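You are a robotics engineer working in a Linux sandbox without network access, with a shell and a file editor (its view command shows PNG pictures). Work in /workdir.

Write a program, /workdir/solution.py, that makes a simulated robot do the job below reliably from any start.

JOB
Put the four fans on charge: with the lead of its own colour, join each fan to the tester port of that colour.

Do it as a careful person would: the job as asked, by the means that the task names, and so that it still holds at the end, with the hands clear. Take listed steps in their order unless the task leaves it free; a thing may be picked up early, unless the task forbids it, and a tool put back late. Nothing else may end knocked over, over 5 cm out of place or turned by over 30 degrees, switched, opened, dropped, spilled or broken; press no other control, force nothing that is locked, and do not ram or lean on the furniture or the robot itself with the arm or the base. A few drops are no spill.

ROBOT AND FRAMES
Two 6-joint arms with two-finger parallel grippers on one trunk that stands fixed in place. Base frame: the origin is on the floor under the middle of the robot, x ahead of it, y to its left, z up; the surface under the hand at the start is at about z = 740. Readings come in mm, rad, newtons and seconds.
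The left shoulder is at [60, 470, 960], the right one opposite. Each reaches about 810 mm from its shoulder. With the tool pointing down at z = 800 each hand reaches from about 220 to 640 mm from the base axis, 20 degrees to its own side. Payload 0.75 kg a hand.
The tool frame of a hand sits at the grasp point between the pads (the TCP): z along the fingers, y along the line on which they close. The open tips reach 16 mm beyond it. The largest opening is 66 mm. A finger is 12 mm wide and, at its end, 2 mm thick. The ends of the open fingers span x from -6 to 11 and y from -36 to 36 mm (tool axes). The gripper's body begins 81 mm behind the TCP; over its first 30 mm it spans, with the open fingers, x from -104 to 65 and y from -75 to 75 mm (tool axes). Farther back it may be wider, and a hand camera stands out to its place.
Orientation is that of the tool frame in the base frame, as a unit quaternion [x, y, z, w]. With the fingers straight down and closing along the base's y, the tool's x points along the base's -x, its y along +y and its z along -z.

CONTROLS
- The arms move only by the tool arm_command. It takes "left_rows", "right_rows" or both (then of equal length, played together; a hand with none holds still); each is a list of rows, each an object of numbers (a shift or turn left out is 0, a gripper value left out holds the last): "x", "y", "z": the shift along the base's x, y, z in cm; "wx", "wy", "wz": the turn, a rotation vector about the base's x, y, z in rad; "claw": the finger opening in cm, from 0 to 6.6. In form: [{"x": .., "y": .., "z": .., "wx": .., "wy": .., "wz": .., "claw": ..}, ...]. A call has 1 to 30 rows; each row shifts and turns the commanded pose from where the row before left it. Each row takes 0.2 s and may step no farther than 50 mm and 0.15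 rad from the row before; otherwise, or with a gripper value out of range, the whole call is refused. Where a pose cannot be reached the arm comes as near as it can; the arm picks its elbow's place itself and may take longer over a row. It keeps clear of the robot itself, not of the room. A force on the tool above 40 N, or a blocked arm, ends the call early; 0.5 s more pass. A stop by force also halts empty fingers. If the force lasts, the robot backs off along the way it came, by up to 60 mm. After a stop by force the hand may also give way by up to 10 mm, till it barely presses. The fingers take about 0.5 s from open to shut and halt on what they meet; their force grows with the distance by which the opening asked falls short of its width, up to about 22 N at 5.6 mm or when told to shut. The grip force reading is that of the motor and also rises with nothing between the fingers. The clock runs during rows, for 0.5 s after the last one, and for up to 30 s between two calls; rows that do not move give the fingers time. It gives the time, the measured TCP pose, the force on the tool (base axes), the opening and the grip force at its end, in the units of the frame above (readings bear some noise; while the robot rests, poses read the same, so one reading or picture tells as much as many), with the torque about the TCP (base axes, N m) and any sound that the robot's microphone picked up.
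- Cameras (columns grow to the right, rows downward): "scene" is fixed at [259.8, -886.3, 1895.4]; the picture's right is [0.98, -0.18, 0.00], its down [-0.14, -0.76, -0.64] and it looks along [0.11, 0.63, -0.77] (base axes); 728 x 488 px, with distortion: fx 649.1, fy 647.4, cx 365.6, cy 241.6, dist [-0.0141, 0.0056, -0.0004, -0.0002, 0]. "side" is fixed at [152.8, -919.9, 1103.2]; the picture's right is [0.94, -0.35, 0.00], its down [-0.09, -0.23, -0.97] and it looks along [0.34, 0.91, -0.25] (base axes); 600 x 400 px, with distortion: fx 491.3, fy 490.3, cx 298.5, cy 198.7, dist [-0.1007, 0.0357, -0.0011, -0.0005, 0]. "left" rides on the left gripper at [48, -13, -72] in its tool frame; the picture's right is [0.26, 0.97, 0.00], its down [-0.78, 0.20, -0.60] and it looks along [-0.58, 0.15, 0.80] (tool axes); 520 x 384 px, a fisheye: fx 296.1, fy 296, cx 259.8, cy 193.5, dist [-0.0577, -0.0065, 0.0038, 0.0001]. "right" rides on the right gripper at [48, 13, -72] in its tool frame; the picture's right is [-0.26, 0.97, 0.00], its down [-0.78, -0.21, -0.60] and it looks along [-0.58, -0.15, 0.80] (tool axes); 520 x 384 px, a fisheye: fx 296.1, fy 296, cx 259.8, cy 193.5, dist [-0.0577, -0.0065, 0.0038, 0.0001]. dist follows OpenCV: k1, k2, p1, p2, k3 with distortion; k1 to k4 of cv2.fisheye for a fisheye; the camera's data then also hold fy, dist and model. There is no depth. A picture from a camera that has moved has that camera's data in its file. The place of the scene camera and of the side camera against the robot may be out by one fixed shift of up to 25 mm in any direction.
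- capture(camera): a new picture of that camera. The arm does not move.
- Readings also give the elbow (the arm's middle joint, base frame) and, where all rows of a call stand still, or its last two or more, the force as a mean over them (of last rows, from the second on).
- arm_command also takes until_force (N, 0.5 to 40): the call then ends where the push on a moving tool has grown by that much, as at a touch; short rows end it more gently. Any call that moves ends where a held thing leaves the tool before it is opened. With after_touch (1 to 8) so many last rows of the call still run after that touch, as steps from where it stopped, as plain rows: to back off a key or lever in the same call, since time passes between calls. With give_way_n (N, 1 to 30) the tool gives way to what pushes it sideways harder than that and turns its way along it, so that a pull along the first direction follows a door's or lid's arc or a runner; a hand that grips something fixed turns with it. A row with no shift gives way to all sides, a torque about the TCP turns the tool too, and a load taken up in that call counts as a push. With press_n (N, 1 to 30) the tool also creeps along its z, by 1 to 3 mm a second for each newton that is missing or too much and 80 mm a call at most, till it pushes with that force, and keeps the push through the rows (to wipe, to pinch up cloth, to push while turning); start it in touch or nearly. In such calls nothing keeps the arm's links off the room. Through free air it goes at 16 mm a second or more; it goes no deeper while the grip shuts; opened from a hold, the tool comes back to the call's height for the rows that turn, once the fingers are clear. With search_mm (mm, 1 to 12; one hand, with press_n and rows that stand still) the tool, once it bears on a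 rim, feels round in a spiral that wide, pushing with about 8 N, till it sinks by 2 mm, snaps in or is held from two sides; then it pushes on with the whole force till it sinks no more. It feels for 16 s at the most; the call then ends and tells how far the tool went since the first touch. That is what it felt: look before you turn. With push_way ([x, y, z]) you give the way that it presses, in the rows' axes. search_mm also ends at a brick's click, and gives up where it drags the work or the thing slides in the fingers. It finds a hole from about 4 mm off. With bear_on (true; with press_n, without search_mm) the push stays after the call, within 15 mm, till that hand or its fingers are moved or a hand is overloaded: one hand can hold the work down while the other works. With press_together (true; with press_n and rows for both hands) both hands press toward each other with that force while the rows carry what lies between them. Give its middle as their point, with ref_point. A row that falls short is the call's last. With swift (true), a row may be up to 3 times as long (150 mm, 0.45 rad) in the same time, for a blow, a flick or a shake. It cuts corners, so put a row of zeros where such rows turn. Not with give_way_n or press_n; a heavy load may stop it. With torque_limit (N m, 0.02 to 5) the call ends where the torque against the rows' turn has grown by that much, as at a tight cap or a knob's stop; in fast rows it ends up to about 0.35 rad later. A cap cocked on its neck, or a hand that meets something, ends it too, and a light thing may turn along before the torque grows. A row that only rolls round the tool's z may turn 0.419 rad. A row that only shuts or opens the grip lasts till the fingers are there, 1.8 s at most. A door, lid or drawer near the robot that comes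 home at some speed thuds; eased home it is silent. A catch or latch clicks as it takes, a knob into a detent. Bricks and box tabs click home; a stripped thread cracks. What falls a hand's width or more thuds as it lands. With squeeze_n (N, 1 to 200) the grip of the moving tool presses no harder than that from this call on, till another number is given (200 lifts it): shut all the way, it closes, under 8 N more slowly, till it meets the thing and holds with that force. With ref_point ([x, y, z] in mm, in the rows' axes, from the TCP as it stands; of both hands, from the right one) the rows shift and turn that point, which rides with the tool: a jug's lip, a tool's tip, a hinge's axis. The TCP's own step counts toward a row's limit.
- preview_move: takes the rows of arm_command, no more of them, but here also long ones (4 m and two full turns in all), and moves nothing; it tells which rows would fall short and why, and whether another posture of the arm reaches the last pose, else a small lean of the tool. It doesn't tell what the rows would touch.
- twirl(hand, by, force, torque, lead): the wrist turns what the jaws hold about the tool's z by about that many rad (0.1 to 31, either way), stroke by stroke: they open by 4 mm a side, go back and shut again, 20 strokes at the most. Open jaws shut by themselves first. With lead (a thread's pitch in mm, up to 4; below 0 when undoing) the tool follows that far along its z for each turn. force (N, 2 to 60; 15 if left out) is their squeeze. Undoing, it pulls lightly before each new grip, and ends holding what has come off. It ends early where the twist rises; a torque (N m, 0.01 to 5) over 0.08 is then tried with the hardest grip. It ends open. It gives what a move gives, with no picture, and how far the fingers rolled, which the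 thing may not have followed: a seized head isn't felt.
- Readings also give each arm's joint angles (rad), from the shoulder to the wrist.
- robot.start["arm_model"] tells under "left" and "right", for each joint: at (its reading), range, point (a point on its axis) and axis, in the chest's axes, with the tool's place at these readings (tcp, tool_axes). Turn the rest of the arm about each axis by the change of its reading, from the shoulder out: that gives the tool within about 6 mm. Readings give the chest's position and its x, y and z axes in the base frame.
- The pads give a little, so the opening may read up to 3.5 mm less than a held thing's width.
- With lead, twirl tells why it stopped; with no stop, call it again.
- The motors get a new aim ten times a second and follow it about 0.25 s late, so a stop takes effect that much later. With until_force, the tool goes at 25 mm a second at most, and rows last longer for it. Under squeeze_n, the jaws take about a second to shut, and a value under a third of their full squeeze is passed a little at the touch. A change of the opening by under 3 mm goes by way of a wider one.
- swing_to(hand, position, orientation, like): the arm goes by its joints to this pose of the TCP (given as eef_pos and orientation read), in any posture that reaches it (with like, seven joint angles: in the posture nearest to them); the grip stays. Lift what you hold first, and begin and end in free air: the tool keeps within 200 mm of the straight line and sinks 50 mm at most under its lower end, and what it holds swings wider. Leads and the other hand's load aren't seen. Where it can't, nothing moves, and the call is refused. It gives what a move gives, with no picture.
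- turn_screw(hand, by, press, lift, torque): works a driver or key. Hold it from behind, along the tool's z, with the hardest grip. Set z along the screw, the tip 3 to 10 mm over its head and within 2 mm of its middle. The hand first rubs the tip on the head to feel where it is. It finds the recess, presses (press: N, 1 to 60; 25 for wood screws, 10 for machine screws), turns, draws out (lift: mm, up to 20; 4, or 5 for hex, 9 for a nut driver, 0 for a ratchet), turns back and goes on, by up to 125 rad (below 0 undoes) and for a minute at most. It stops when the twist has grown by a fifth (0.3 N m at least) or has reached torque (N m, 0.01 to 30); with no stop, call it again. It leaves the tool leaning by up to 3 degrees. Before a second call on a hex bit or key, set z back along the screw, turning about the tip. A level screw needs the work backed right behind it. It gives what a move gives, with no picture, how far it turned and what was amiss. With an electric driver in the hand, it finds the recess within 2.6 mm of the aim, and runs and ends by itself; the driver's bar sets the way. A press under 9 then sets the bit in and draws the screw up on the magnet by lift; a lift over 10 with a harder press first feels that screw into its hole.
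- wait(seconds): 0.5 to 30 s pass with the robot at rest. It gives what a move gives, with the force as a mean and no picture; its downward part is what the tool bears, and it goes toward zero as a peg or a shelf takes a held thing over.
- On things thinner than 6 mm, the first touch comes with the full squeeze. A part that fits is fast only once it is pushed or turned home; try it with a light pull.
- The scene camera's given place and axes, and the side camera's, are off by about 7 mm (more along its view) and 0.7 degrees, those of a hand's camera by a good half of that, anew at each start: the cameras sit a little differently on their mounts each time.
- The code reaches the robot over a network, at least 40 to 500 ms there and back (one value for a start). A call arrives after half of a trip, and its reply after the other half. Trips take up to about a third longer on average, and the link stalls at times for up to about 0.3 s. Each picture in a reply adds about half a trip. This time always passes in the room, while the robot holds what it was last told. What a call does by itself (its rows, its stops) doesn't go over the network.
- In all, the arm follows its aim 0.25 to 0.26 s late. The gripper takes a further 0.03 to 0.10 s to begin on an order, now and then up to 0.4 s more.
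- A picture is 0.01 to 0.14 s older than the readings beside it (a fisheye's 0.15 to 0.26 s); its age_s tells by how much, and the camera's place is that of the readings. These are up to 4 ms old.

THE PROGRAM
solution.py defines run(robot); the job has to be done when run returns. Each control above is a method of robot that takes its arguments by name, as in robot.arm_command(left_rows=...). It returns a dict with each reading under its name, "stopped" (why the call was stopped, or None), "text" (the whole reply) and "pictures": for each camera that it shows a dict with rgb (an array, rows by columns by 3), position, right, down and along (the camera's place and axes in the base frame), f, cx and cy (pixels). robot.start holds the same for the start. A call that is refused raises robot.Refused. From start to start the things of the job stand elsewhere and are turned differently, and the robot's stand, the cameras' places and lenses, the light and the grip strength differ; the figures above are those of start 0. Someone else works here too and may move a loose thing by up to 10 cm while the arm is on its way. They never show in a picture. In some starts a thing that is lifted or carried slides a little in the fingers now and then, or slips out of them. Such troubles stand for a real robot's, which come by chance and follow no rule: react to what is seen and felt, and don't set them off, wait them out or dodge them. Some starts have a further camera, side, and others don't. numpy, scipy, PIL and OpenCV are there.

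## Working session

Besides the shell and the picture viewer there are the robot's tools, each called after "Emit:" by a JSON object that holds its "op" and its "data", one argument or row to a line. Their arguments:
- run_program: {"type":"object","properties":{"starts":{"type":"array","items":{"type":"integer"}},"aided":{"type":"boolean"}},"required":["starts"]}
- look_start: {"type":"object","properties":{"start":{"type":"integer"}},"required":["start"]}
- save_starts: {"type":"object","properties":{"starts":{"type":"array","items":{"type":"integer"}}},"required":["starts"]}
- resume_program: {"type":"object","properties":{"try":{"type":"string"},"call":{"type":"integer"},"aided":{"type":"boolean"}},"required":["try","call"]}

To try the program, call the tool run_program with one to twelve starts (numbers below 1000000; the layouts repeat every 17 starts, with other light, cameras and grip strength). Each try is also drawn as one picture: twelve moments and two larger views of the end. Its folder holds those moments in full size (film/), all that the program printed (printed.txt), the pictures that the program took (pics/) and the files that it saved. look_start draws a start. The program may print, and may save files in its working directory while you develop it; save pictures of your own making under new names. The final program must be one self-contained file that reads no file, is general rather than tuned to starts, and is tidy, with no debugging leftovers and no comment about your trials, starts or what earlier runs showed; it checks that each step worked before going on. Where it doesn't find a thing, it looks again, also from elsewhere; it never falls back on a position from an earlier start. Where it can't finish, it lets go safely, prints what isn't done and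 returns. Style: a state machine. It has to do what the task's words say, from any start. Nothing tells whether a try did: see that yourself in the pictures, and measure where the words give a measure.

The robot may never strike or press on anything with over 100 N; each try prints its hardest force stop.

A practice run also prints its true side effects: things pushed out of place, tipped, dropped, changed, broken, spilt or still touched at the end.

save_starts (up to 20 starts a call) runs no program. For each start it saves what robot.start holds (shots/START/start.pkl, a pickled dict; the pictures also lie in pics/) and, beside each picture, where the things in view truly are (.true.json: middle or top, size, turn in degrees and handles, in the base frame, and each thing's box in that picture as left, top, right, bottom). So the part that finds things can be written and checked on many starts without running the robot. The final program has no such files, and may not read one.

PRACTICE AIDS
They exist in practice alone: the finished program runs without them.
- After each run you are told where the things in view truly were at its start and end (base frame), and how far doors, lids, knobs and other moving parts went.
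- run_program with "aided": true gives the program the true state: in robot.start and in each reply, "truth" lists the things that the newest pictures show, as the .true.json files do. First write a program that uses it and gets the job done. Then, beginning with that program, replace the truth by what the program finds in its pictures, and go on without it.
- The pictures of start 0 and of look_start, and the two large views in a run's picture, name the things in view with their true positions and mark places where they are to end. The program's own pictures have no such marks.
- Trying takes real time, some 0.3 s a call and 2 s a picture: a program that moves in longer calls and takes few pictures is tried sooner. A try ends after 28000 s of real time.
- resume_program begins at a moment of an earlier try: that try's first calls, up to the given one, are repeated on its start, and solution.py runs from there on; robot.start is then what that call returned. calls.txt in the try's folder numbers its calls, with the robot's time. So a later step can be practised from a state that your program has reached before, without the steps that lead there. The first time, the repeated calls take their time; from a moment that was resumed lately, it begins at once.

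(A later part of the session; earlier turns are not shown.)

```bash
cd /workdir && cat src/a_base.py src/b_view.py src/c_models.py
```

```text
"""Join each of four fans to the tester port of its colour with the lead of that colour.

All places are in the bench frame: the origin lies on the table under the middle of the tester's
front, x points into the tester, y to the left and z up. Units are mm and rad. Each arm finds this
frame with its own camera and learns from it how far its readings are off.
"""
from collections import Counter, namedtuple
from itertools import product

import cv2
import numpy as np
from scipy.ndimage import gaussian_filter1d
from scipy.optimize import least_squares
from scipy.sparse.csgraph import dijkstra
from scipy.spatial.transform import Rotation

TABLE_Z = 740.0
HUES = {"green": 139, "purple": 260, "blue": 218, "yellow": 47}
LEAD_SATURATIONS = {"green": 0.55, "purple": 0.5, "blue": 0.7, "yellow": 0.76}
CHROMA = {"green": (-0.6, 1.0, -0.4), "purple": (0.1, -1.0, 0.9),
          "blue": (-0.9, -0.1, 1.0), "yellow": (0.65, 0.35, -1.0)}
LIGHT = (1 / 3, 1 / 3, 1 / 3)
DARK = (-1 / 3, -1 / 3, -1 / 3)
X, Y, Z = np.eye(3)

# The tester, its ports, and the fans in their holders.
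TESTER_DEPTH, TESTER_HALF, TESTER_TOP = 120.0, 220.0, 55.1
PORT_YS, PORT_Z, PORT_RIM = (125.0, 42.0, -42.0, -125.0), 30.7, (7.31, 3.47)
PLATE_HALF, PLATE_ZS = 19.09, (15.12, 47.18)
LABEL_XS = (12.36, 31.15)
FAN_YS = (159.0, 53.0, -53.0, -159.0)
HOLDER_XS, HOLDER_HALF, HOLDER_TOP = (59.83, 103.44), 27.44, 93.0
HANDLE_XS, HANDLE_HALF, HANDLE_ROUND = (65.5, 97.4), 21.61, 3.0
SOCKET_Z, SOCKET_HOLE = 130.7, (4.79, 1.72)
LAMP_Y, LAMP_Z, LAMP_RADIUS = 13.66, 126.84, 1.86
HEAD_XS, HEAD_Z, HEAD_RADIUS = (65.3, 109.0), 213.5, 47.84
KNOB_XS, KNOB_RADIUS = (109.0, 122.0), 15.0
TAB_XS, TAB_END, TAB_TOP = (49.0, 71.0), 241.0, 6.0

# The plate that the arms stand on (base frame).
STAND_EDGE, STAND_TOP = 195.0, 835.0

# A plug's frame sits in the middle of its coloured body, with x toward the metal shell.
PlugShape = namedtuple("PlugShape", "length width height shell")
PLUGS = {"wide": PlugShape(28.0, 16.0, 9.0, 9.0), "narrow": PlugShape(28.0, 13.0, 8.2, 5.0)}
Plug = namedtuple("Plug", "colour kind pose score distance", defaults=(1.0, 0.0))
OTHER_END = {"wide": "narrow", "narrow": "wide"}
PLUG_ROUND, SLEEVE_LENGTH = 1.2, 11.0
LEAD_LENGTH = 460.0  # From the middle of one plug to the middle of the other.
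GLANCING = 0.13  # A glossy face seen at a flatter angle than this mirrors what lies behind it.

# The corner of the fingertips that lies lowest when the hand leans forward (tool frame).
TIP = np.array([8.45, 0.0, 16.0])


# ---------------------------------------------------------------- geometry

def unit(v):
    v = np.asarray(v, float)
    return v / np.maximum(np.linalg.norm(v, axis=-1, keepdims=True), 1e-12)


def turn(rotvec):
    return cv2.Rodrigues(np.asarray(rotvec, float))[0]


def frame(rotation=np.eye(3), place=(0, 0, 0)):
    pose = np.eye(4)
    pose[:3, :3], pose[:3, 3] = rotation, place
    return pose


def inverse(pose):
    return frame(pose[:3, :3].T, -pose[:3, :3].T @ pose[:3, 3])


def carry(pose, points):
    return np.asarray(points, float) @ pose[:3, :3].T + pose[:3, 3]


def nudged(pose, step):
    """The pose shifted by step[:3] and turned about its own origin by step[3:], in outer axes."""
    return frame(turn(step[3:]) @ pose[:3, :3], pose[:3, 3] + step[:3])


def shifted(pose, offset):
    return frame(pose[:3, :3], pose[:3, 3] + offset)


def step_to(goal, pose):
    """The step that nudged() needs to take the pose to the goal."""
    rotvec = Rotation.from_matrix(goal[:3, :3] @ pose[:3, :3].T).as_rotvec()
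    return np.r_[goal[:3, 3] - pose[:3, 3], rotvec]


def wrap(angle):
    return (angle + np.pi) % (2 * np.pi) - np.pi


def gap_between(first, second):
    return np.linalg.norm(first[:3, 3] - second[:3, 3])


def heading(yaw):
    return np.array([np.cos(yaw), np.sin(yaw), 0.0])


def yaw_of(pose):
    return np.arctan2(pose[1, 0], pose[0, 0])


def footprint(pose):
    """The level frame on the table under a pose."""
    return frame(turn(yaw_of(pose) * Z), pose[:3, 3] * (1, 1, 0))


def hand_pose(tip, yaw=0.0, lean=0.0, roll=0.0):
    """The tool pose with the fingertips at a place, leaning from the vertical toward a heading and to its left."""
    rotation = turn(yaw * Z) @ turn(roll * X) @ turn(-lean * Y) @ np.diag([-1.0, 1.0, -1.0])
    return frame(rotation, np.asarray(tip, float) - rotation @ TIP)


def box_corners(xs, ys, zs):
    return np.array([(x, y, z) for x in xs for y in ys for z in zs], float)


# ---------------------------------------------------------------- pictures

def white_of(rgb):
    """The colour that the grey table and walls have in this picture."""
    pixels = rgb[::4, ::4].reshape(-1, 3).astype(float)
    pixels = pixels[(pixels.mean(1) > np.percentile(pixels.mean(1), 55)) & (pixels.max(1) < 253)]
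    white = np.median(pixels, 0)
    grey = pixels[np.ptp(pixels / white, axis=1) < 0.1 * (pixels / white).mean(1)]
    if len(grey) < 50:
        return white
    return np.median(grey / grey.mean(1, keepdims=True), 0) * np.median(grey.mean(1))


class View:
    """A hand camera's picture, scaled so that the table is white, with its fisheye lens."""

    def __init__(self, picture, white):
        self.image = (picture["rgb"] / white).astype(np.float32)
        u, _, v = np.linalg.svd(np.array([picture[k] for k in ("right", "down", "along")]).T)
        self.read_pose = frame(u @ v, picture["position"])
        self.pose = self.read_pose
        self.focal = np.array([picture["f"], picture.get("fy", picture["f"])])
        self.centre = np.array([picture["cx"], picture["cy"]])
        self.dist = np.asarray(picture["dist"], float)
        self.hsv = cv2.cvtColor(cv2.GaussianBlur(self.image, (0, 0), 0.6), cv2.COLOR_RGB2HSV)
        rows, columns = np.indices(self.image.shape[:2])
        self.usable = (np.hypot(columns - self.centre[0], rows - self.centre[1]) < 280).astype(np.uint8)
        self.usable[:3], self.usable[-3:], self.usable[:, :3], self.usable[:, -3:] = 0, 0, 0, 0

    def _stretch(self, angle):
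        k, a = self.dist, angle * angle
        return 1 + a * (k[0] + a * (k[1] + a * (k[2] + a * k[3])))

    def project(self, points, camera=None):
        camera = self.pose if camera is None else camera
        local = (np.asarray(points, float) - camera[:3, 3]) @ camera[:3, :3]
        radius = np.maximum(np.hypot(local[..., 0], local[..., 1]), 1e-9)
        angle = np.minimum(np.arctan2(radius, local[..., 2]), 1.5)
        return local[..., :2] * (angle * self._stretch(angle) / radius)[..., None] * self.focal + self.centre

    def rays(self, pixels):
        flat = (np.asarray(pixels, float) - self.centre) / self.focal
        radius = np.maximum(np.linalg.norm(flat, axis=-1, keepdims=True), 1e-9)
        angle = radius
        for _ in range(10):
            angle = radius / self._stretch(angle)
        return np.concatenate([flat * np.sin(angle) / radius, np.cos(angle)], -1) @ self.pose[:3, :3].T

    def on_plane(self, pixels, axis, level):
        rays = self.rays(pixels)
        return self.pose[:3, 3] + rays * ((level - self.pose[axis, 3]) / rays[..., axis])[..., None]

    def colour_mask(self, colour, saturation=0.3):
        hue, sat, value = np.moveaxis(self.hsv, -1, 0)
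        return ((np.abs(hue - HUES[colour]) < 18) & (sat > saturation) & (sat * value > 0.05)).astype(np.uint8)

    def lead_mask(self, colour, share=0.55):
        return self.colour_mask(colour, share * LEAD_SATURATIONS[colour])

    def hull_mask(self, solids, camera=None, margin=0):
        """Where convex solids, each given by points on its outline, lie in the picture."""
        camera = self.pose if camera is None else camera
        mask = np.zeros(self.image.shape[:2], np.uint8)
        for points in solids:
            if ((points - camera[:3, 3]) @ camera[:3, 2]).max() > 0:
                hull = cv2.convexHull(np.round(self.project(points, camera) * 16).astype(np.int32))
                cv2.fillConvexPoly(mask, hull, 1, shift=4)
        return grown(mask, margin)


def disc(radius):
    return cv2.getStructuringElement(cv2.MORPH_ELLIPSE, (2 * radius + 1, 2 * radius + 1))


def grown(mask, radius):
    return cv2.dilate(mask, disc(radius)) if radius else mask


def sample(image, pixels, smooth=True):
    pixels = np.asarray(pixels, np.float32)
    grid = pixels if pixels.ndim == 3 else pixels[None]
    values = cv2.remap(image, grid[..., 0], grid[..., 1], cv2.INTER_LINEAR if smooth else cv2.INTER_NEAREST)
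    return values if pixels.ndim == 3 else values[0]


class Edges:
    """Points on a model's edges. Across each, going outward, a weighted sum of colours drops."""

    def __init__(self):
        self.items = []

    def line(self, start, end, outward, colour, count, radius=0.0, group=""):
        start, end = np.asarray(start, float), np.asarray(end, float)
        for share in (np.arange(count) + 0.5) / count:
            self.items.append((start + share * (end - start), unit(end - start), outward, colour, radius, group))

    def rectangle(self, middle, half_width, half_height, colour, counts, corner, sign=1, group=""):
        for side in (1, -1):
            mid, half = middle + side * half_height * Z, (half_width - corner) * Y
            self.line(mid - half, mid + half, sign * side * Z, colour, counts[0], group=group)
            mid, half = middle + side * half_width * Y, (half_height - corner) * Z
            self.line(mid - half, mid + half, sign * side * Y, colour, counts[1], group=group)

    def done(self):
        columns = list(zip(*self.items))
        self.point, self.along, self.outward, self.colour, self.radius = (np.array(c, float) for c in columns[:5])
        self.group = np.array(columns[5])
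        return self

    def outline(self, view, camera):
        """The pixels of the points and the outward normals there."""
        across = unit(np.cross(self.along, self.point - camera[:3, 3]))
        across *= np.sign((across * self.outward).sum(1))[:, None]
        points = self.point + across * self.radius[:, None]
        pixels, ahead, beside = view.project([points, points + 0.1 * self.along, points + 0.1 * across], camera)
        normals = unit(ahead - pixels)[:, ::-1] * (1, -1)
        return pixels, normals * np.sign(((beside - pixels) * normals).sum(1))[:, None]


def find_drops(image, pixels, normals, colours, reach, mask=None):
    """How far along each normal the sharpest drop lies, and how steep it is.

    With a mask, any change of colour counts as a drop, but only where the normal leaves the mask.
    """
    steps = np.arange(-reach - 3, reach + 3.01, 0.5)
    lines = pixels[:, None] + steps[:, None] * normals[:, None]
    sideways = normals[:, None, ::-1] * (1, -1)
    slopes = -2 * gaussian_filter1d(sum(sample(image, lines + k * sideways) for k in (-1, 0, 1)) / 3, 1.4, 1, order=1)
    if mask is None:
        slope, leaving = np.einsum("nsc,nc->ns", slopes, colours), 1
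    else:
        inside = sample(mask.astype(np.float32), lines)
        slope, leaving = np.linalg.norm(slopes, axis=-1), np.maximum(inside[:, 1:-11] - inside[:, 10:-2], 0)
    inner = slope[:, 6:-6]
    peaks = (inner >= slope[:, 5:-7]) & (inner >= slope[:, 7:-5])
    strength = np.where(peaks, inner * leaving, 0)
    best = (strength * np.exp(-0.5 * (steps[6:-6] / (1.2 * reach)) ** 2)).argmax(1)
    rows = np.arange(len(pixels))
    before, at, after = (slope[rows, best + k] for k in (5, 6, 7))
    return steps[best + 6] + 0.25 * (before - after) / np.minimum(before - 2 * at + after, -1e-6), strength[rows, best]


Fit = namedtuple("Fit", "step information pull seen matched")


def fit_edges(view, edges, place_camera, covariance, reaches, usable, start=None, mask=None):
    """Fit the parameters of place_camera, which have this covariance about 0, to the picture's edges."""
    prior = np.linalg.inv(covariance)
    step = np.zeros(len(prior)) if start is None else np.array(start, float)
    probes = np.diag(0.01 / np.sqrt(np.diag(prior)))
    for reach in reaches:
        pixels, normals = edges.outline(view, place_camera(step))
        offsets, steepness = find_drops(view.image, pixels, normals, edges.colour, reach, mask)
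        seen = sample(usable, pixels, smooth=False) > 0
        found = seen & (steepness > 0.022)
        jacobian = np.array([((edges.outline(view, place_camera(step + p))[0] - pixels) * normals).sum(1) / p.sum()
                             for p in probes]).T
        change = np.zeros(len(step))
        for scale in (0.6 * reach, 0.35 * reach, 0.2 * reach, 0.2 * reach):
            errors = offsets - jacobian @ change
            weights = found / (1 + (errors / (2 * scale)) ** 2) ** 2 / 0.45 ** 2
            information = jacobian.T @ (jacobian * weights[:, None])
            pull = jacobian.T @ (weights * (offsets + jacobian @ step))
            change = np.linalg.solve(information + prior, pull) - step
        step = step + change
    return Fit(step, information, pull, seen, found & (np.abs(offsets - jacobian @ change) < 0.8))


# ---------------------------------------------------------------- models of the things

def finger_edges(opening):
    edges = Edges()
    for side in (1, -1):
        front, back, heel, outer, root = np.array([
            (8.45, 0.08, 16.0), (-1.25, -0.12, 15.6), (-11.7, 2.71, -14.0), (8.45, 1.58, 16.0), (14.55, 14.13, -14.0),
        ]) * (1, side, 1) + side * opening / 2 * Y
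        edges.line(0.9 * front + 0.1 * back, 0.1 * front + 0.9 * back, Z - side * Y, DARK, 6)
        edges.line(0.9 * back + 0.1 * heel, heel, -X - side * Y, DARK, 12)
        edges.line(0.9 * outer + 0.1 * root, 0.2 * outer + 0.8 * root, X + side * Y + Z, DARK, 12)
    return edges.done()


def finger_solids(opening):
    tip = [(8.45, 0, 16), (8.45, 1.5, 16), (-1.25, -0.2, 15.6), (-1.25, 1.5, 15.6)]
    middle = [(14.6, 2.7, -14), (14.6, 14.1, -14), (-11.7, 2.6, -14), (-11.7, 14.1, -14)]
    knuckle = [(18, 4.5, -32), (18, 27, -32), (-18, 4.3, -32), (-18, 27, -32)]
    root = [(20, 5, -40), (20, 42, -40), (20, 5, -65), (20, 42, -65), (-28, 6, -60), (-28, 42, -60)]
    return [np.array(part) * (1, side, 1) + side * opening / 2 * Y
            for side in (1, -1) for part in (tip + middle, middle + knuckle, knuckle + root)]


def ring(middle, radius, count=16):
    angles = np.arange(count) * 2 * np.pi / count
    return middle + radius * (np.cos(angles)[:, None] * Y + np.sin(angles)[:, None] * Z)


def bench_solids():
    """The tester, in short pieces since the lens bends long edges, the holders and the fans."""
    cuts = np.linspace(-TESTER_HALF, TESTER_HALF, 13)
    solids = [box_corners((0, TESTER_DEPTH), ys, (0, TESTER_TOP)) for ys in zip(cuts, cuts[1:])]
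    for y in FAN_YS:
        solids.append(box_corners(HOLDER_XS, (y - HOLDER_HALF - 2, y + HOLDER_HALF + 2), (TESTER_TOP, HOLDER_TOP)))
        solids.append(box_corners(HANDLE_XS, (y - HANDLE_HALF, y + HANDLE_HALF), (HOLDER_TOP, HEAD_Z)))
        solids.append(np.vstack([ring(np.array([x, y, HEAD_Z]), HEAD_RADIUS + 1) for x in HEAD_XS]))
    return solids


def bench_edges(eye, port_colours, fan_colours):
    """The edges of the tester and of the fans that show from this place."""
    edges = Edges()
    if eye[0] < -20:
        for y, colour in zip(PORT_YS, port_colours):
            middle = np.array([0, y, np.mean(PLATE_ZS)])
            edges.rectangle(middle, PLATE_HALF, np.ptp(PLATE_ZS) / 2, CHROMA[colour], (8, 6), 4, group="plate")
            if np.linalg.norm(middle - eye) < 190:
                edges.rectangle(np.array([0, y, PORT_Z]), *PORT_RIM, CHROMA[colour], (4, 2), 1.5, -1, "port " + colour)
    if eye[2] > TESTER_TOP + 40:
        for x, outward in zip(LABEL_XS, (-X, X)):
            edges.line((x, -80, TESTER_TOP), (x, 80, TESTER_TOP), outward, LIGHT, 14, group="label")
    for y, colour in zip(FAN_YS, fan_colours):
        if colour is None:
            continue
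        wood, paint = CHROMA["yellow"], CHROMA[colour]
        if eye[2] > TESTER_TOP + 15:
            edges.line((HOLDER_XS[0], y - 25, TESTER_TOP), (HOLDER_XS[0], y + 25, TESTER_TOP), -Z, wood, 7, group="holder")
        for side in (1, -1):
            aside = side * (eye[1] - y)
            if abs(aside - HOLDER_HALF) > 3:
                foot = np.array([HOLDER_XS[int(aside > HOLDER_HALF)], y + side * HOLDER_HALF, TESTER_TOP])
                edges.line(foot + 3 * Z, foot + 33 * Z, side * Y, wood, 5, group="holder")
            half = HANDLE_HALF - HANDLE_ROUND
            x = HANDLE_XS[1] - HANDLE_ROUND if aside > half else HANDLE_XS[0] + HANDLE_ROUND
            edges.line((x, y + side * half, 102), (x, y + side * half, 145), side * Y, paint, 6, HANDLE_ROUND, "handle")
        socket = np.array([HANDLE_XS[0], y, SOCKET_Z])
        if np.linalg.norm(socket - eye) < 190:
            edges.rectangle(socket, *SOCKET_HOLE, LIGHT, (4, 1), 1.0, -1, "socket " + colour)
        middle = np.array([HEAD_XS[0], y, HEAD_Z])
        for point in ring(middle, HEAD_RADIUS, 20):
            outward = unit(point - middle)
            if (point - eye) @ outward > 0:
                along = 0.1 * np.cross(X, outward)
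                edges.line(point - along, point + along, outward, paint, 1, group="head")
    return edges.done()


def plug_edges(shape, colour, eye, count=7):
    """The outline of a plug's body from this place in the plug's frame, but for where the sleeve covers it."""
    edges, axes = Edges(), np.eye(3)
    half = np.array(shape[:3]) / 2 - PLUG_ROUND
    facing = half + GLANCING * np.linalg.norm(eye)
    for run in range(3):
        a, b = (run + 1) % 3, (run + 2) % 3
        for sign_a, sign_b in ((1, 1), (1, -1), (-1, 1), (-1, -1)):
            if (sign_a * eye[a] > facing[a]) != (sign_b * eye[b] > facing[b]):
                outward = sign_a * axes[a] + sign_b * axes[b]
                end = 0.92 * half[run] * axes[run]
                edges.line(half * outward - end, half * outward + end, outward, CHROMA[colour],
                           max(2, round(count * half[run] / 8)), PLUG_ROUND, "xyz"[run])
    return edges.done()


def plug_body(shape):
    half = np.array(shape[:3]) / 2 - 0.3
    return box_corners(*zip(-half, half))


def plug_sleeve(shape, length=SLEEVE_LENGTH):
    back = -shape.length / 2
    return np.vstack([ring(back * X, 3.2, 8), ring((back - length) * X, 2.2, 8)])


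def plug_solids(plug, tail=SLEEVE_LENGTH):
    """A plug's body, and its sleeve with the start of the cable, where the plug is."""
    shape = PLUGS[plug.kind]
    return [carry(plug.pose, solid) for solid in (plug_body(shape), plug_sleeve(shape, tail))]


def nose_of(plug):
    shape = PLUGS[plug.kind]
    return carry(plug.pose, (shape.length / 2 + shape.shell) * X)


def level_of(plug):
    """The height of what a plug lies on. Up to a cable's thickness or two, that is the table."""
    level = plug.pose[2, 3] - PLUGS[plug.kind].height / 2
    return level if level > 12 else 0.0


def box_points(xs, ys, zs, pitch=11.0):
    """Points all over the surface of a box."""
    grid = np.stack(np.meshgrid(*[np.linspace(a, b, int(np.ceil((b - a) / pitch)) + 1) for a, b in (xs, ys, zs)]), -1)
    inner = np.zeros(grid.shape[:3], bool)
    inner[1:-1, 1:-1, 1:-1] = True
    return grid[~inner]


HAND_BODY = np.vstack([
    box_points((-22, 24), (-75, 75), (-112, -80)),                                            # rail
    box_points((-32, 28), (-28, 28), (-215, -112)),                                           # motors
    box_points((24, 66), (-24, 24), (-92, -62)),                                              # camera
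    box_points((-75, -32), (-21, 21), (-138, -118)),                                          # bracket
    carry(frame(turn(0.436 * Y), (-84, 0, -105)), box_points((-22, 22), (-21, 21), (-28, 0))),  # housing
])


def finger_points(opening):
    points = []
    for solid in finger_solids(opening):
        half = len(solid) // 2
        points += [share * solid[:half] + (1 - share) * solid[-half:] for share in np.linspace(0, 1, 5)]
    return np.vstack(points)


def seated_pose(kind, y):
    """Where a plug sits in the port or in the fan at this place."""
    face = (0, y, PORT_Z) if kind == "wide" else (HANDLE_XS[0], y, SOCKET_Z)
    return frame(place=face - PLUGS[kind].length / 2 * X)


def beyond(values, span):
    return np.maximum(span[0] - values, values - span[1])


def outside(*gaps):
    """The distance from a solid, given the gaps to it in directions at right angles; below 0 inside."""
    gaps = np.array(gaps)
    return np.sqrt(np.square(np.maximum(gaps, 0)).sum(0)) + np.minimum(gaps.max(0), 0)


def distance_to_bench(points):
    """How far each point lies outside the tester, the holders and the fans."""
    x, y, z = points.T
    aside = np.abs(y - np.array(FAN_YS)[:, None]).min(0)
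    radius = np.hypot(aside, z - HEAD_Z)
    return np.min([outside(beyond(x, (0, TESTER_DEPTH)), np.abs(y) - TESTER_HALF, z - TESTER_TOP),
                   outside(beyond(x, TAB_XS), np.abs(y) - TAB_END, z - TAB_TOP),
                   outside(beyond(x, HOLDER_XS), aside - HOLDER_HALF, z - HOLDER_TOP),
                   outside(beyond(x, HANDLE_XS), aside - HANDLE_HALF, z - HEAD_Z),
                   outside(beyond(x, HEAD_XS), radius - HEAD_RADIUS),
                   outside(beyond(x, KNOB_XS), radius - KNOB_RADIUS)], 0)
```

```bash
cd /workdir && cat src/d_arm.py src/e_plan.py
```

```text
# ---------------------------------------------------------------- the arms

class Chain:
    """Forward and inverse kinematics of one arm, in the base frame."""

    JOINTS = [0, 1, 3, 4, 5, 6]
    MASSES = np.array([0.8, 0.79, 0.32, 0.41, 0.115, 0.85])
    MARGINS = np.array([0.3, 0.02, 0.4, 0.12, 0.1, 0.1])
    LEAST_WRIST_BEND = 0.13  # Rows cannot take the wrist through its straight position.

    def __init__(self, start, side):
        model = start["arm_model"][side]
        chest = frame(np.array(start["chest axes"]).T, start["chest position"])
        self.rest = np.array(model["at"])[self.JOINTS]
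        self.limits = np.array(model["range"])[self.JOINTS] + self.MARGINS[:, None] * (1, -1)
        self.limits[4, 0] = self.LEAST_WRIST_BEND
        self.points = carry(chest, np.array(model["point"])[self.JOINTS])
        self.axes = unit(np.array(model["axis"])[self.JOINTS] @ chest[:3, :3].T)
        u, _, v = np.linalg.svd(np.array(model["tool_axes"]).T)
        self.tool = chest @ frame(u @ v, model["tcp"])

    def forward(self, angles):
        """The tool's pose, and a point on each joint's axis and its direction."""
        pose, points, axes = np.eye(4), [], []
        for point, axis, angle in zip(self.points, self.axes, angles - self.rest):
            points.append(carry(pose, point))
            axes.append(pose[:3, :3] @ axis)
            rotation = turn(axis * angle)
            pose = pose @ frame(rotation, point - rotation @ point)
        return pose @ self.tool, np.array(points), np.array(axes)

    def pose(self, angles):
        return self.forward(angles)[0]

    def jacobian(self, angles):
        pose, points, axes = self.forward(angles)
        return np.vstack([np.cross(axes, pose[:3, 3] - points).T, axes.T])

    def weight_torques(self, angles):
        pose, points, axes = self.forward(angles)
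        middles = np.vstack([0.45 * points[:5] + 0.55 * points[1:], carry(pose, (-20, 0, -90))])
        moments = [(self.MASSES[i:, None] * (middles[i:] - points[i])).sum(0) for i in range(6)]
        return (np.cross(moments, -0.00981 * Z) * axes).sum(1)

    def _fold(self, wrist):
        """The arm's heading, the upper arm's lean and the elbow's bend that put the wrist at a place."""
        upper, fore = np.linalg.norm(self.points[[2, 4]] - self.points[[1, 2]], axis=1)
        x, y, z = wrist - self.points[1]
        bend = np.arccos(np.clip((x * x + y * y + z * z - upper ** 2 - fore ** 2) / (2 * upper * fore), -1, 1))
        lean = np.arctan2(np.hypot(x, y), z) - np.arctan2(fore * np.sin(bend), upper + fore * np.cos(bend))
        return np.array([np.arctan2(y, x) * self.axes[0, 2], lean, bend])

    def solve(self, goal):
        """The joint angles for a pose. A second pass makes up for the rounding in the arm's model."""
        angles = self._closed_form(goal)
        return angles + wrap(angles - self._closed_form(self.pose(angles)))

    def _closed_form(self, goal):
        wrist = carry(goal @ inverse(self.tool), self.points[4])
        arm = self.rest[:3] + self._fold(wrist) - self._fold(self.points[4])
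        pose, _, axes = self.forward(np.r_[arm, 0, 0, 0])
        basis = np.array([axes[3], axes[4], np.cross(axes[3], axes[4])])
        m = basis @ goal[:3, :3] @ pose[:3, :3].T @ basis.T
        twist, bend = np.arctan2(m[1, 0], -m[2, 0]), np.arccos(np.clip(m[0, 0], -1, 1))
        roll = np.arctan2(m[0, 1], m[0, 2]) * np.sign(axes[3] @ axes[5])
        return np.r_[arm, twist, bend, roll]

    def allows(self, angles):
        return bool(np.all((angles > self.limits[:, 0]) & (angles < self.limits[:, 1])))


class Calibration:
    """A Kalman filter on what lies between an arm's readings and its true pose in the bench frame."""

    SPREAD = np.r_[0.012, 0.015, 0.015, 0.04, 0.04, 0.04,      # joint offsets
                   0.002, 0.003, 0.015, 0.015,                 # sag of four joints under weight
                   1.5, 1.5, 1.5, 0.004, 0.004, 0.004,         # place of the tool on the wrist
                   25, 25, 3, 0.004, 0.004, 0.03]              # place of the bench
    SLOP = np.diag(np.square([0.4, 0.4, 0.4, 0.0018, 0.0018, 0.0018]))

    def __init__(self, chain):
        self.chain = chain
        self.reset(np.array([0, 0, TABLE_Z]))

    def reset(self, bench_place):
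        self.bench = frame(place=-np.asarray(bench_place, float))
        self.state = np.zeros(len(self.SPREAD))
        self.covariance = np.diag(self.SPREAD ** 2)

    def _bending(self, angles, state):
        return state[:6] + np.r_[0, state[6:10], 0] * self.chain.weight_torques(angles)

    def _ends(self, state):
        """The base's true pose in the bench frame, and the tool's on the wrist."""
        return nudged(np.eye(4), state[16:]) @ self.bench, nudged(np.eye(4), state[10:16])

    def true_pose(self, angles, read_pose=None, state=None):
        state = self.state if state is None else state
        base, tool = self._ends(state)
        pose = self.chain.pose(angles + self._bending(angles, state))
        if read_pose is not None:
            pose = pose @ inverse(self.chain.pose(angles)) @ read_pose
        return base @ pose @ tool

    def angles_for(self, goal):
        """The joint readings at which the tool truly has this pose."""
        base, tool = self._ends(self.state)
        bent = self.chain.solve(inverse(base) @ goal @ inverse(tool))
        return bent - self._bending(bent - self.state[:6], self.state)

    def predict(self, angles, read_pose, mount):
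        """A camera's true pose and how it depends on the state."""
        pose = self.true_pose(angles, read_pose) @ mount
        columns = [step_to(self.true_pose(angles, read_pose, self.state + probe) @ mount, pose) / probe.sum()
                   for probe in np.diag(0.01 * self.SPREAD)]
        return pose, np.array(columns).T

    def update(self, jacobian, information, pull):
        blur = np.linalg.inv(np.eye(6) + information @ self.SLOP)
        self.covariance = np.linalg.inv(np.linalg.inv(self.covariance) + jacobian.T @ blur @ information @ jacobian)
        self.state = self.state + self.covariance @ jacobian.T @ blur @ pull


class Arm:
    """Moves one arm to true poses in the bench frame, making up for its soft and sticky joints."""

    FRICTION = np.array([0.002, 0.020, 0.006, 0.002, 0.004, 0.005])
    DROOP = np.array([0.0, -0.002, -0.015, 0.01, 0.005, 0.0])
    STIFFNESS = np.array([135.0, 265.0, 250.0, 85.0, 200.0, 60.0])

    def __init__(self, robot, side):
        self.robot, self.side = robot, side
        self.sign = 1 if side == "left" else -1
        self.chain = Chain(robot.start, side)
        self.calibration = Calibration(self.chain)
        self.held = None  # The plug in the fingers, with its pose in the tool frame.
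        self.snapped = False
        self.note(robot.start)
        self.command = self.read_pose
        self.droop = self.DROOP.copy()
        self.usual_lag = np.zeros(3)
        self.slop = np.eye(4)
        picture = robot.start["pictures"].get(side) or robot.capture(camera=side)["pictures"][side]
        self.white = white_of(picture["rgb"])
        self.read_mount = inverse(self.read_pose) @ View(picture, self.white).read_pose
        self.mount = self.read_mount

    def note(self, reply):
        side = self.side
        self.reply = reply
        self.read_pose = frame(Rotation.from_quat(reply[side + "_orientation"]).as_matrix(), reply[side + "_eef_pos"])
        self.angles = self.chain.solve(self.read_pose)
        self.opening = reply[side + "_width"]
        self.force = np.array(reply[side + "_ft_force"])
        self.snapped |= "snap" in str(reply.get("heard"))

    @property
    def pose(self):
        return self.calibration.true_pose(self.angles, self.read_pose) @ self.slop

    @property
    def tip(self):
        return carry(self.pose, TIP)

    @property
    def shoulder(self):
        return carry(self.calibration.bench, self.chain.points[1])

    @property
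    def aim(self):
        return self.chain.solve(self.command)

    @property
    def lag(self):
        return self.command[:3, 3] - self.read_pose[:3, 3]

    def angles_for(self, goal):
        return self.calibration.angles_for(goal @ inverse(self.slop))

    def posture_for(self, goal):
        """The joint angles for a pose, or None if it is out of reach."""
        angles = self.angles_for(goal)
        return angles if self.chain.allows(angles) else None

    def jacobian(self, point):
        """How a point of the tool and the tool's axes follow the joints."""
        jacobian = self.chain.jacobian(self.angles)
        jacobian[:3] += np.cross(jacobian[3:].T, self.read_pose[:3, :3] @ point).T
        return np.kron(np.eye(2), (self.pose @ inverse(self.read_pose))[:3, :3]) @ jacobian

    def rows_by(self, step, stride):
        """Rows that nudge the command by a step, in whole tenths of a mm, no farther than the stride at a time."""
        count = int(max(1, np.ceil(np.linalg.norm(step[:3]) / stride), np.ceil(np.linalg.norm(step[3:]) / 0.13)))
        shifts = np.diff(np.round(np.linspace(np.zeros(3), step[:3], count + 1), 1), axis=0)
        self.command = nudged(self.command, np.r_[shifts.sum(0), step[3:]])
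        return [dict(zip(("x", "y", "z", "wx", "wy", "wz"), map(float, np.r_[shift / 10, step[3:] / count])))
                for shift in shifts]

    def rows_to(self, aim, stride):
        return self.rows_by(step_to(self.chain.pose(aim), self.command), stride)

    def rows_along(self, shift, stride):
        return self.rows_by(np.r_[(self.read_pose @ inverse(self.pose))[:3, :3] @ shift, 0, 0, 0], stride)

    def play(self, rows, opening=None, rest=0):
        """Run the rows; tells whether the arm went all the way."""
        rows = rows + [{"x": 0.0} for _ in range(rest)]
        if opening is not None:
            rows[0]["claw"] = float(opening) / 10
        for first in range(0, len(rows), 30):
            self.note(self.robot.arm_command(**{self.side + "_rows": rows[first:first + 30]}))
            if self.reply["stopped"]:
                self.command = self.read_pose
                return False
            if "out of reach" in self.reply["text"]:
                self.command = self.chain.pose(self.angles + self.droop)
                return False
        return True

    def follow(self, path, opening=None, stride=40.0, rest=0, touching=False):
        """Go through sets of joint angles, all joints moving evenly, so that the wrist bends as planned."""
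        rows, aim, angles = [], self.aim, self.angles
        for target in path:
            lag = self.FRICTION * np.clip((target - angles) / 0.004, -1, 1)
            end = target + self.droop + lag
            step = step_to(self.chain.pose(end), self.chain.pose(aim))
            count = int(max(1.1 * np.linalg.norm(step[:3]) / stride, np.linalg.norm(step[3:]) / 0.115,
                            np.abs(end - aim).max() / 0.13)) + 1
            rows += [{"x": 0.0}] if rows else []
            for between in np.linspace(aim, end, count + 1)[1:]:
                rows += self.rows_to(between, 48)
            aim, angles = end, target
        done = self.play(rows, opening, rest)
        if done and not touching:
            self.learn_droop(angles, 0.6 * (np.abs(lag) >= self.FRICTION))
        return done

    def move(self, *goals, **options):
        """A short move, which is left undone if it would take a joint past its limit."""
        path = [self.angles_for(goal) for goal in goals]
        if np.abs(np.diff([self.angles] + path, axis=0)).max() > np.pi:
            return False
        return self.follow(np.clip(path, *(self.chain.limits + (-0.05, 0.02)).T), **options)

    def learn_droop(self, wanted, gain):
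        miss = wanted - self.angles
        if wanted[4] > 0.25 and np.abs(miss).max() < 0.06:
            self.droop += gain * miss

    def run_up(self, goal, offset):
        """Come to the goal slowly from an offset, so that each joint has taken up its friction on the way."""
        end = self.angles_for(goal)
        start = self.angles_for(shifted(goal, offset))
        lag = self.droop + self.FRICTION * np.clip((end - start) / 0.006, -1, 1)
        ramp = step_to(self.chain.pose(end), self.chain.pose(start)) * (1, 1, 1, 0, 0, 0)
        rows = self.rows_by(step_to(nudged(self.chain.pose(end + lag), -ramp), self.command), 30) + [{"x": 0.0}]
        done = self.play(rows + self.rows_by(ramp, 3))
        if done:
            self.learn_droop(end, 1.0)
        self.usual_lag = self.lag
        return done

    def creep(self, point, place, stride=3.0):
        """Carry on from a run-up till a point of the tool is at a place. A turn would make the wrist jump."""
        done = self.play(self.rows_along(place - carry(self.pose, point) + self.usual_lag - self.lag, stride))
        self.usual_lag = 0.55 * self.usual_lag + 0.45 * self.lag
        return done

    def push(self, point, shift, force):
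        """Shift a point of the tool, and strain the joints so that it pushes with so much more force."""
        jacobian = self.jacobian(point)
        change = np.linalg.solve(jacobian, np.r_[shift, 0, 0, 0]) + jacobian[:3].T @ force / 1000 / self.STIFFNESS
        return self.play(self.rows_to(self.aim + change, 1.5))

    def come_down(self, goal, sink):
        """Come down to a pose and a little beyond, so as to touch, and rest there lightly."""
        if not self.move(shifted(goal, 14 * Z), stride=12):
            return False
        done = self.play(self.rows_along(carry(goal, TIP) - self.tip - sink * Z, 5))
        self.relax()
        return done

    def relax(self):
        """Take the strain out of the joints, so that the hand stays put when it lets go."""
        self.play(self.rows_to(self.angles + self.droop, 4))

    def grip(self, opening, rest=2):
        return self.play([], opening, rest)

    def look(self):
        view = View(self.robot.capture(camera=self.side)["pictures"][self.side], self.white)
        view.read_tool = view.read_pose @ inverse(self.read_mount)
        view.pose = self.calibration.true_pose(self.angles, view.read_tool) @ self.slop @ self.mount
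        view.usable &= 1 - view.hull_mask(finger_solids(self.opening), self.mount, margin=3)
        return view


# ---------------------------------------------------------------- planning

LEAN = np.radians(32)  # So far the hand has to lean to clear the fans' heads when it plugs in.
GRIP_BEHIND = 2.0      # The fingertips take a plug so far behind its middle that they stay off the socket.
FOREARM_RADIUS = 36.0

Grip = namedtuple("Grip", "arm pose opening cost")


def hover_over(pose):
    return shifted(pose, 30 * Z - 8 * pose[:3, 2])


def cheapest(grips):
    return min(filter(None, grips), key=lambda grip: grip.cost, default=None)


class Room:
    """What an arm has to keep clear of, and ways round it."""

    def __init__(self, stand_edge):
        self.stand_edge = stand_edge
        self.seated = {}

    def distance(self, points):
        x, y, z = points.T
        gaps = [distance_to_bench(points), outside(x - self.stand_edge, z - STAND_TOP + TABLE_Z)]
        for plug in self.seated.values():
            px, py, pz = plug.pose[:3, 3]
            gaps.append(outside(beyond(x - px, (-40, 14)), np.abs(y - py) - 8, np.abs(z - pz) - 5))
        return np.min(gaps, 0)

    def clearance(self, arm, angles, opening):
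        """The gap between the room and the hand, the forearm and what is held. The fingers may touch the table."""
        pose = arm.calibration.true_pose(angles)
        body = carry(pose, HAND_BODY)
        elbow, wrist = carry(arm.calibration.bench, arm.chain.forward(angles)[1][[2, 4]])
        points = [finger_points(opening)] + (plug_solids(arm.held) + [nose_of(arm.held)] if arm.held else [])
        return min(self.distance(np.vstack([body, carry(pose, np.vstack(points))])).min(), body[:, 2].min(),
                   self.distance(np.linspace(elbow, wrist, 15)).min() - FOREARM_RADIUS)

    def room_at(self, arm, pose, opening):
        angles = arm.posture_for(pose)
        return -np.inf if angles is None else self.clearance(arm, angles, opening)

    def slack(self, plug, places):
        """How much cable would be left over with a plug at these places, if its other end is plugged in."""
        anchor = self.seated.get((plug.colour, OTHER_END[plug.kind]))
        if anchor is None:
            return np.full(np.shape(places)[:-1], LEAD_LENGTH)
        return LEAD_LENGTH - 70 - np.linalg.norm(places - carry(anchor.pose, -45 * X), axis=-1)

    def leg_cost(self, arm, ends, opening, height, least):
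        """The length of a move by the joints, with more for going low or close by things; infinite if blocked."""
        first, last = (arm.calibration.true_pose(angles) for angles in ends)
        length = np.linalg.norm(step_to(last, first) * (1, 1, 1, 90, 90, 90)) + 30 * abs(ends[1][3] - ends[0][3])
        count = int(length / 18) + 1
        cost = 30.0
        for angles in np.linspace(*ends, 2 * count + 1)[1::2]:
            gap = self.clearance(arm, angles, opening)
            tip = carry(arm.calibration.true_pose(angles), TIP)
            if gap < least or tip[2] < min(25, carry(first, TIP)[2] - 2):
                return np.inf
            toll = 1 + max(0, 35 - gap) / 8 + 2 * (tip[2] < height - 20)
            if arm.held:
                trails_over_bench = distance_to_bench(tip[None] * (1, 1, 0) + 20 * Z)[0] < 25
                toll += 6 * trails_over_bench + max(0, -self.slack(arm.held, tip)) / 3
            cost += toll * length / count
        return cost

    def route(self, arm, goal, opening, height):
        """Sets of joint angles that take the arm to a pose with its fingertips at about this height, or None."""
        end = arm.posture_for(goal)
        if end is None:
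            return None
        nodes = [arm.angles, end]
        for pose in (arm.pose, goal):
            tip = carry(pose, TIP)
            raised = shifted(pose, max(0, height - tip[2]) * Z)
            outward = np.sign(tip[1]) * Y
            stops = [raised, shifted(raised, 130 * outward), shifted(pose, 130 * outward + 30 * Z),
                     shifted(raised, -70 * X), shifted(pose, -70 * X), shifted(pose, -70 * pose[:3, 2]),
                     shifted(pose, (-80, 0, height) + 290 * outward - tip)]
            stops += [hand_pose((x, 0, z) + 340 * outward, 0, 0.3) for x in (-70, 90) for z in (height, 280)]
            nodes += [angles for angles in map(arm.posture_for, stops) if angles is not None]
        gaps = [self.clearance(arm, angles, opening) for angles in nodes]
        least = min(12, gaps[0] - 2, gaps[1] - 2)
        nodes = [angles for angles, gap in zip(nodes, gaps) if gap >= least]
        poses = [arm.calibration.true_pose(angles) for angles in nodes]
        costs = np.array([[30 + np.linalg.norm(step_to(a, b) * (1, 1, 1, 90, 90, 90)) for a in poses] for b in poses])
        checked = set()
        while True:
            total, before = dijkstra(costs, indices=0, return_predecessors=True)
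            if np.isinf(total[1]):
                return None
            order = [1]
            while order[0] != 0:
                order.insert(0, before[order[0]])
            legs = [leg for leg in zip(order, order[1:]) if leg not in checked]
            if not legs:
                return [nodes[i] for i in order[1:]]
            for a, b in legs:
                costs[a, b] = self.leg_cost(arm, (nodes[a], nodes[b]), opening, height, least)
                checked.add((a, b))

    def viewpoint(self, arm, spot):
        """A pose from which the hand's camera has a clear view of a spot, as straight down as can be, or None."""
        x, y, _ = spot - arm.shoulder
        choices = product((0, 0.6, -0.6, 1.3, -1.3, 2.0, -2.0), (-0.3, 0.0, 0.3, -0.7), (250, 330, 180))
        for swing, lean, distance in sorted(choices, key=lambda c: abs(c[0]) + abs(c[1] + 0.3) + abs(c[2] - 250) / 150):
            pose = hand_pose((0, 0, 0), np.arctan2(y, x) + swing, lean)
            camera = pose @ arm.mount
            eye = spot - distance * unit(camera[:3, 2] - 0.15 * camera[:3, 1])
            pose = shifted(pose, eye - camera[:3, 3])
            if self.distance(np.linspace(spot, eye, 30)).min() > 0 and self.room_at(arm, pose, 66) > 25:
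                return pose
        return None

    def check_grip(self, arm, pose, opening, cost):
        """A grip with the fingers at this pose, if the arm has room for it and for coming down to it."""
        postures = [arm.posture_for(pose), arm.posture_for(hover_over(pose))]
        if postures[0] is None or postures[1] is None or np.abs(postures[0] - postures[1]).max() > 1.0:
            return None
        gap = min(self.clearance(arm, angles, opening) for angles in postures)
        reach = np.linalg.norm(pose[:3, 3] - arm.shoulder)
        return Grip(arm, pose, opening, cost + max(0, 16 - gap) / 8 + reach / 1000) if gap > 4 else None

    def plugging_grip(self, arm, plug):
        """A grip from behind with which the hand can plug in. The jaws straighten a plug that lies a little askew."""
        tip = carry(footprint(plug.pose), -GRIP_BEHIND * X) + level_of(plug) * Z
        return cheapest(self.check_grip(arm, hand_pose(tip, yaw_of(plug.pose) + skew, LEAN + more),
                                        PLUGS[plug.kind].width + 17, 5 * abs(more) + 2 * abs(skew))
                        for skew, more in product((0, 0.15, -0.15, 0.3, -0.3), (0, 0.08)))

    def any_grip(self, arm, plug, opening):
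        """The most upright grip across a plug that the arm has room for. Shut fingers go on top of the plug."""
        skews = (0, 0.25, -0.25) if opening else (0, 0.4, -0.4, 0.8, -0.8, 1.2, -1.2, 1.6)
        choices = product((0, np.pi), skews, (0.2, 0.55, -0.2, -0.5), (0, 0.2, -0.2) + (0.4, -0.4, 0.6, -0.6) * (not opening))
        costs = {(flip, skew, lean, roll): 0.15 * flip + abs(skew) * (2 if opening else 0.2) + 0.5 * abs(lean - 0.3) + 3 * abs(roll)
                 for flip, skew, lean, roll in choices}
        floor = level_of(plug) + (0 if opening else PLUGS[plug.kind].height)
        best = None
        for flip, skew, lean, roll in sorted(costs, key=costs.get):
            cost = costs[flip, skew, lean, roll]
            if best and cost + 0.7 >= best.cost:
                break
            pose = hand_pose((0, 0, 0), yaw_of(plug.pose) + flip + skew, lean, roll)
            tips = carry(pose, box_corners((-1.25, TIP[0]), (-opening / 2, opening / 2), TIP[2:]))
            lowest = tips[np.argsort(tips[:, 2])[:2]].mean(0)
            middle = tips.mean(0) if opening else lowest
            pose = shifted(pose, np.r_[plug.pose[:2, 3] - middle[:2], floor - tips[:, 2].min()])
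            best = cheapest([best, self.check_grip(arm, pose, opening, cost)])
        return best
```

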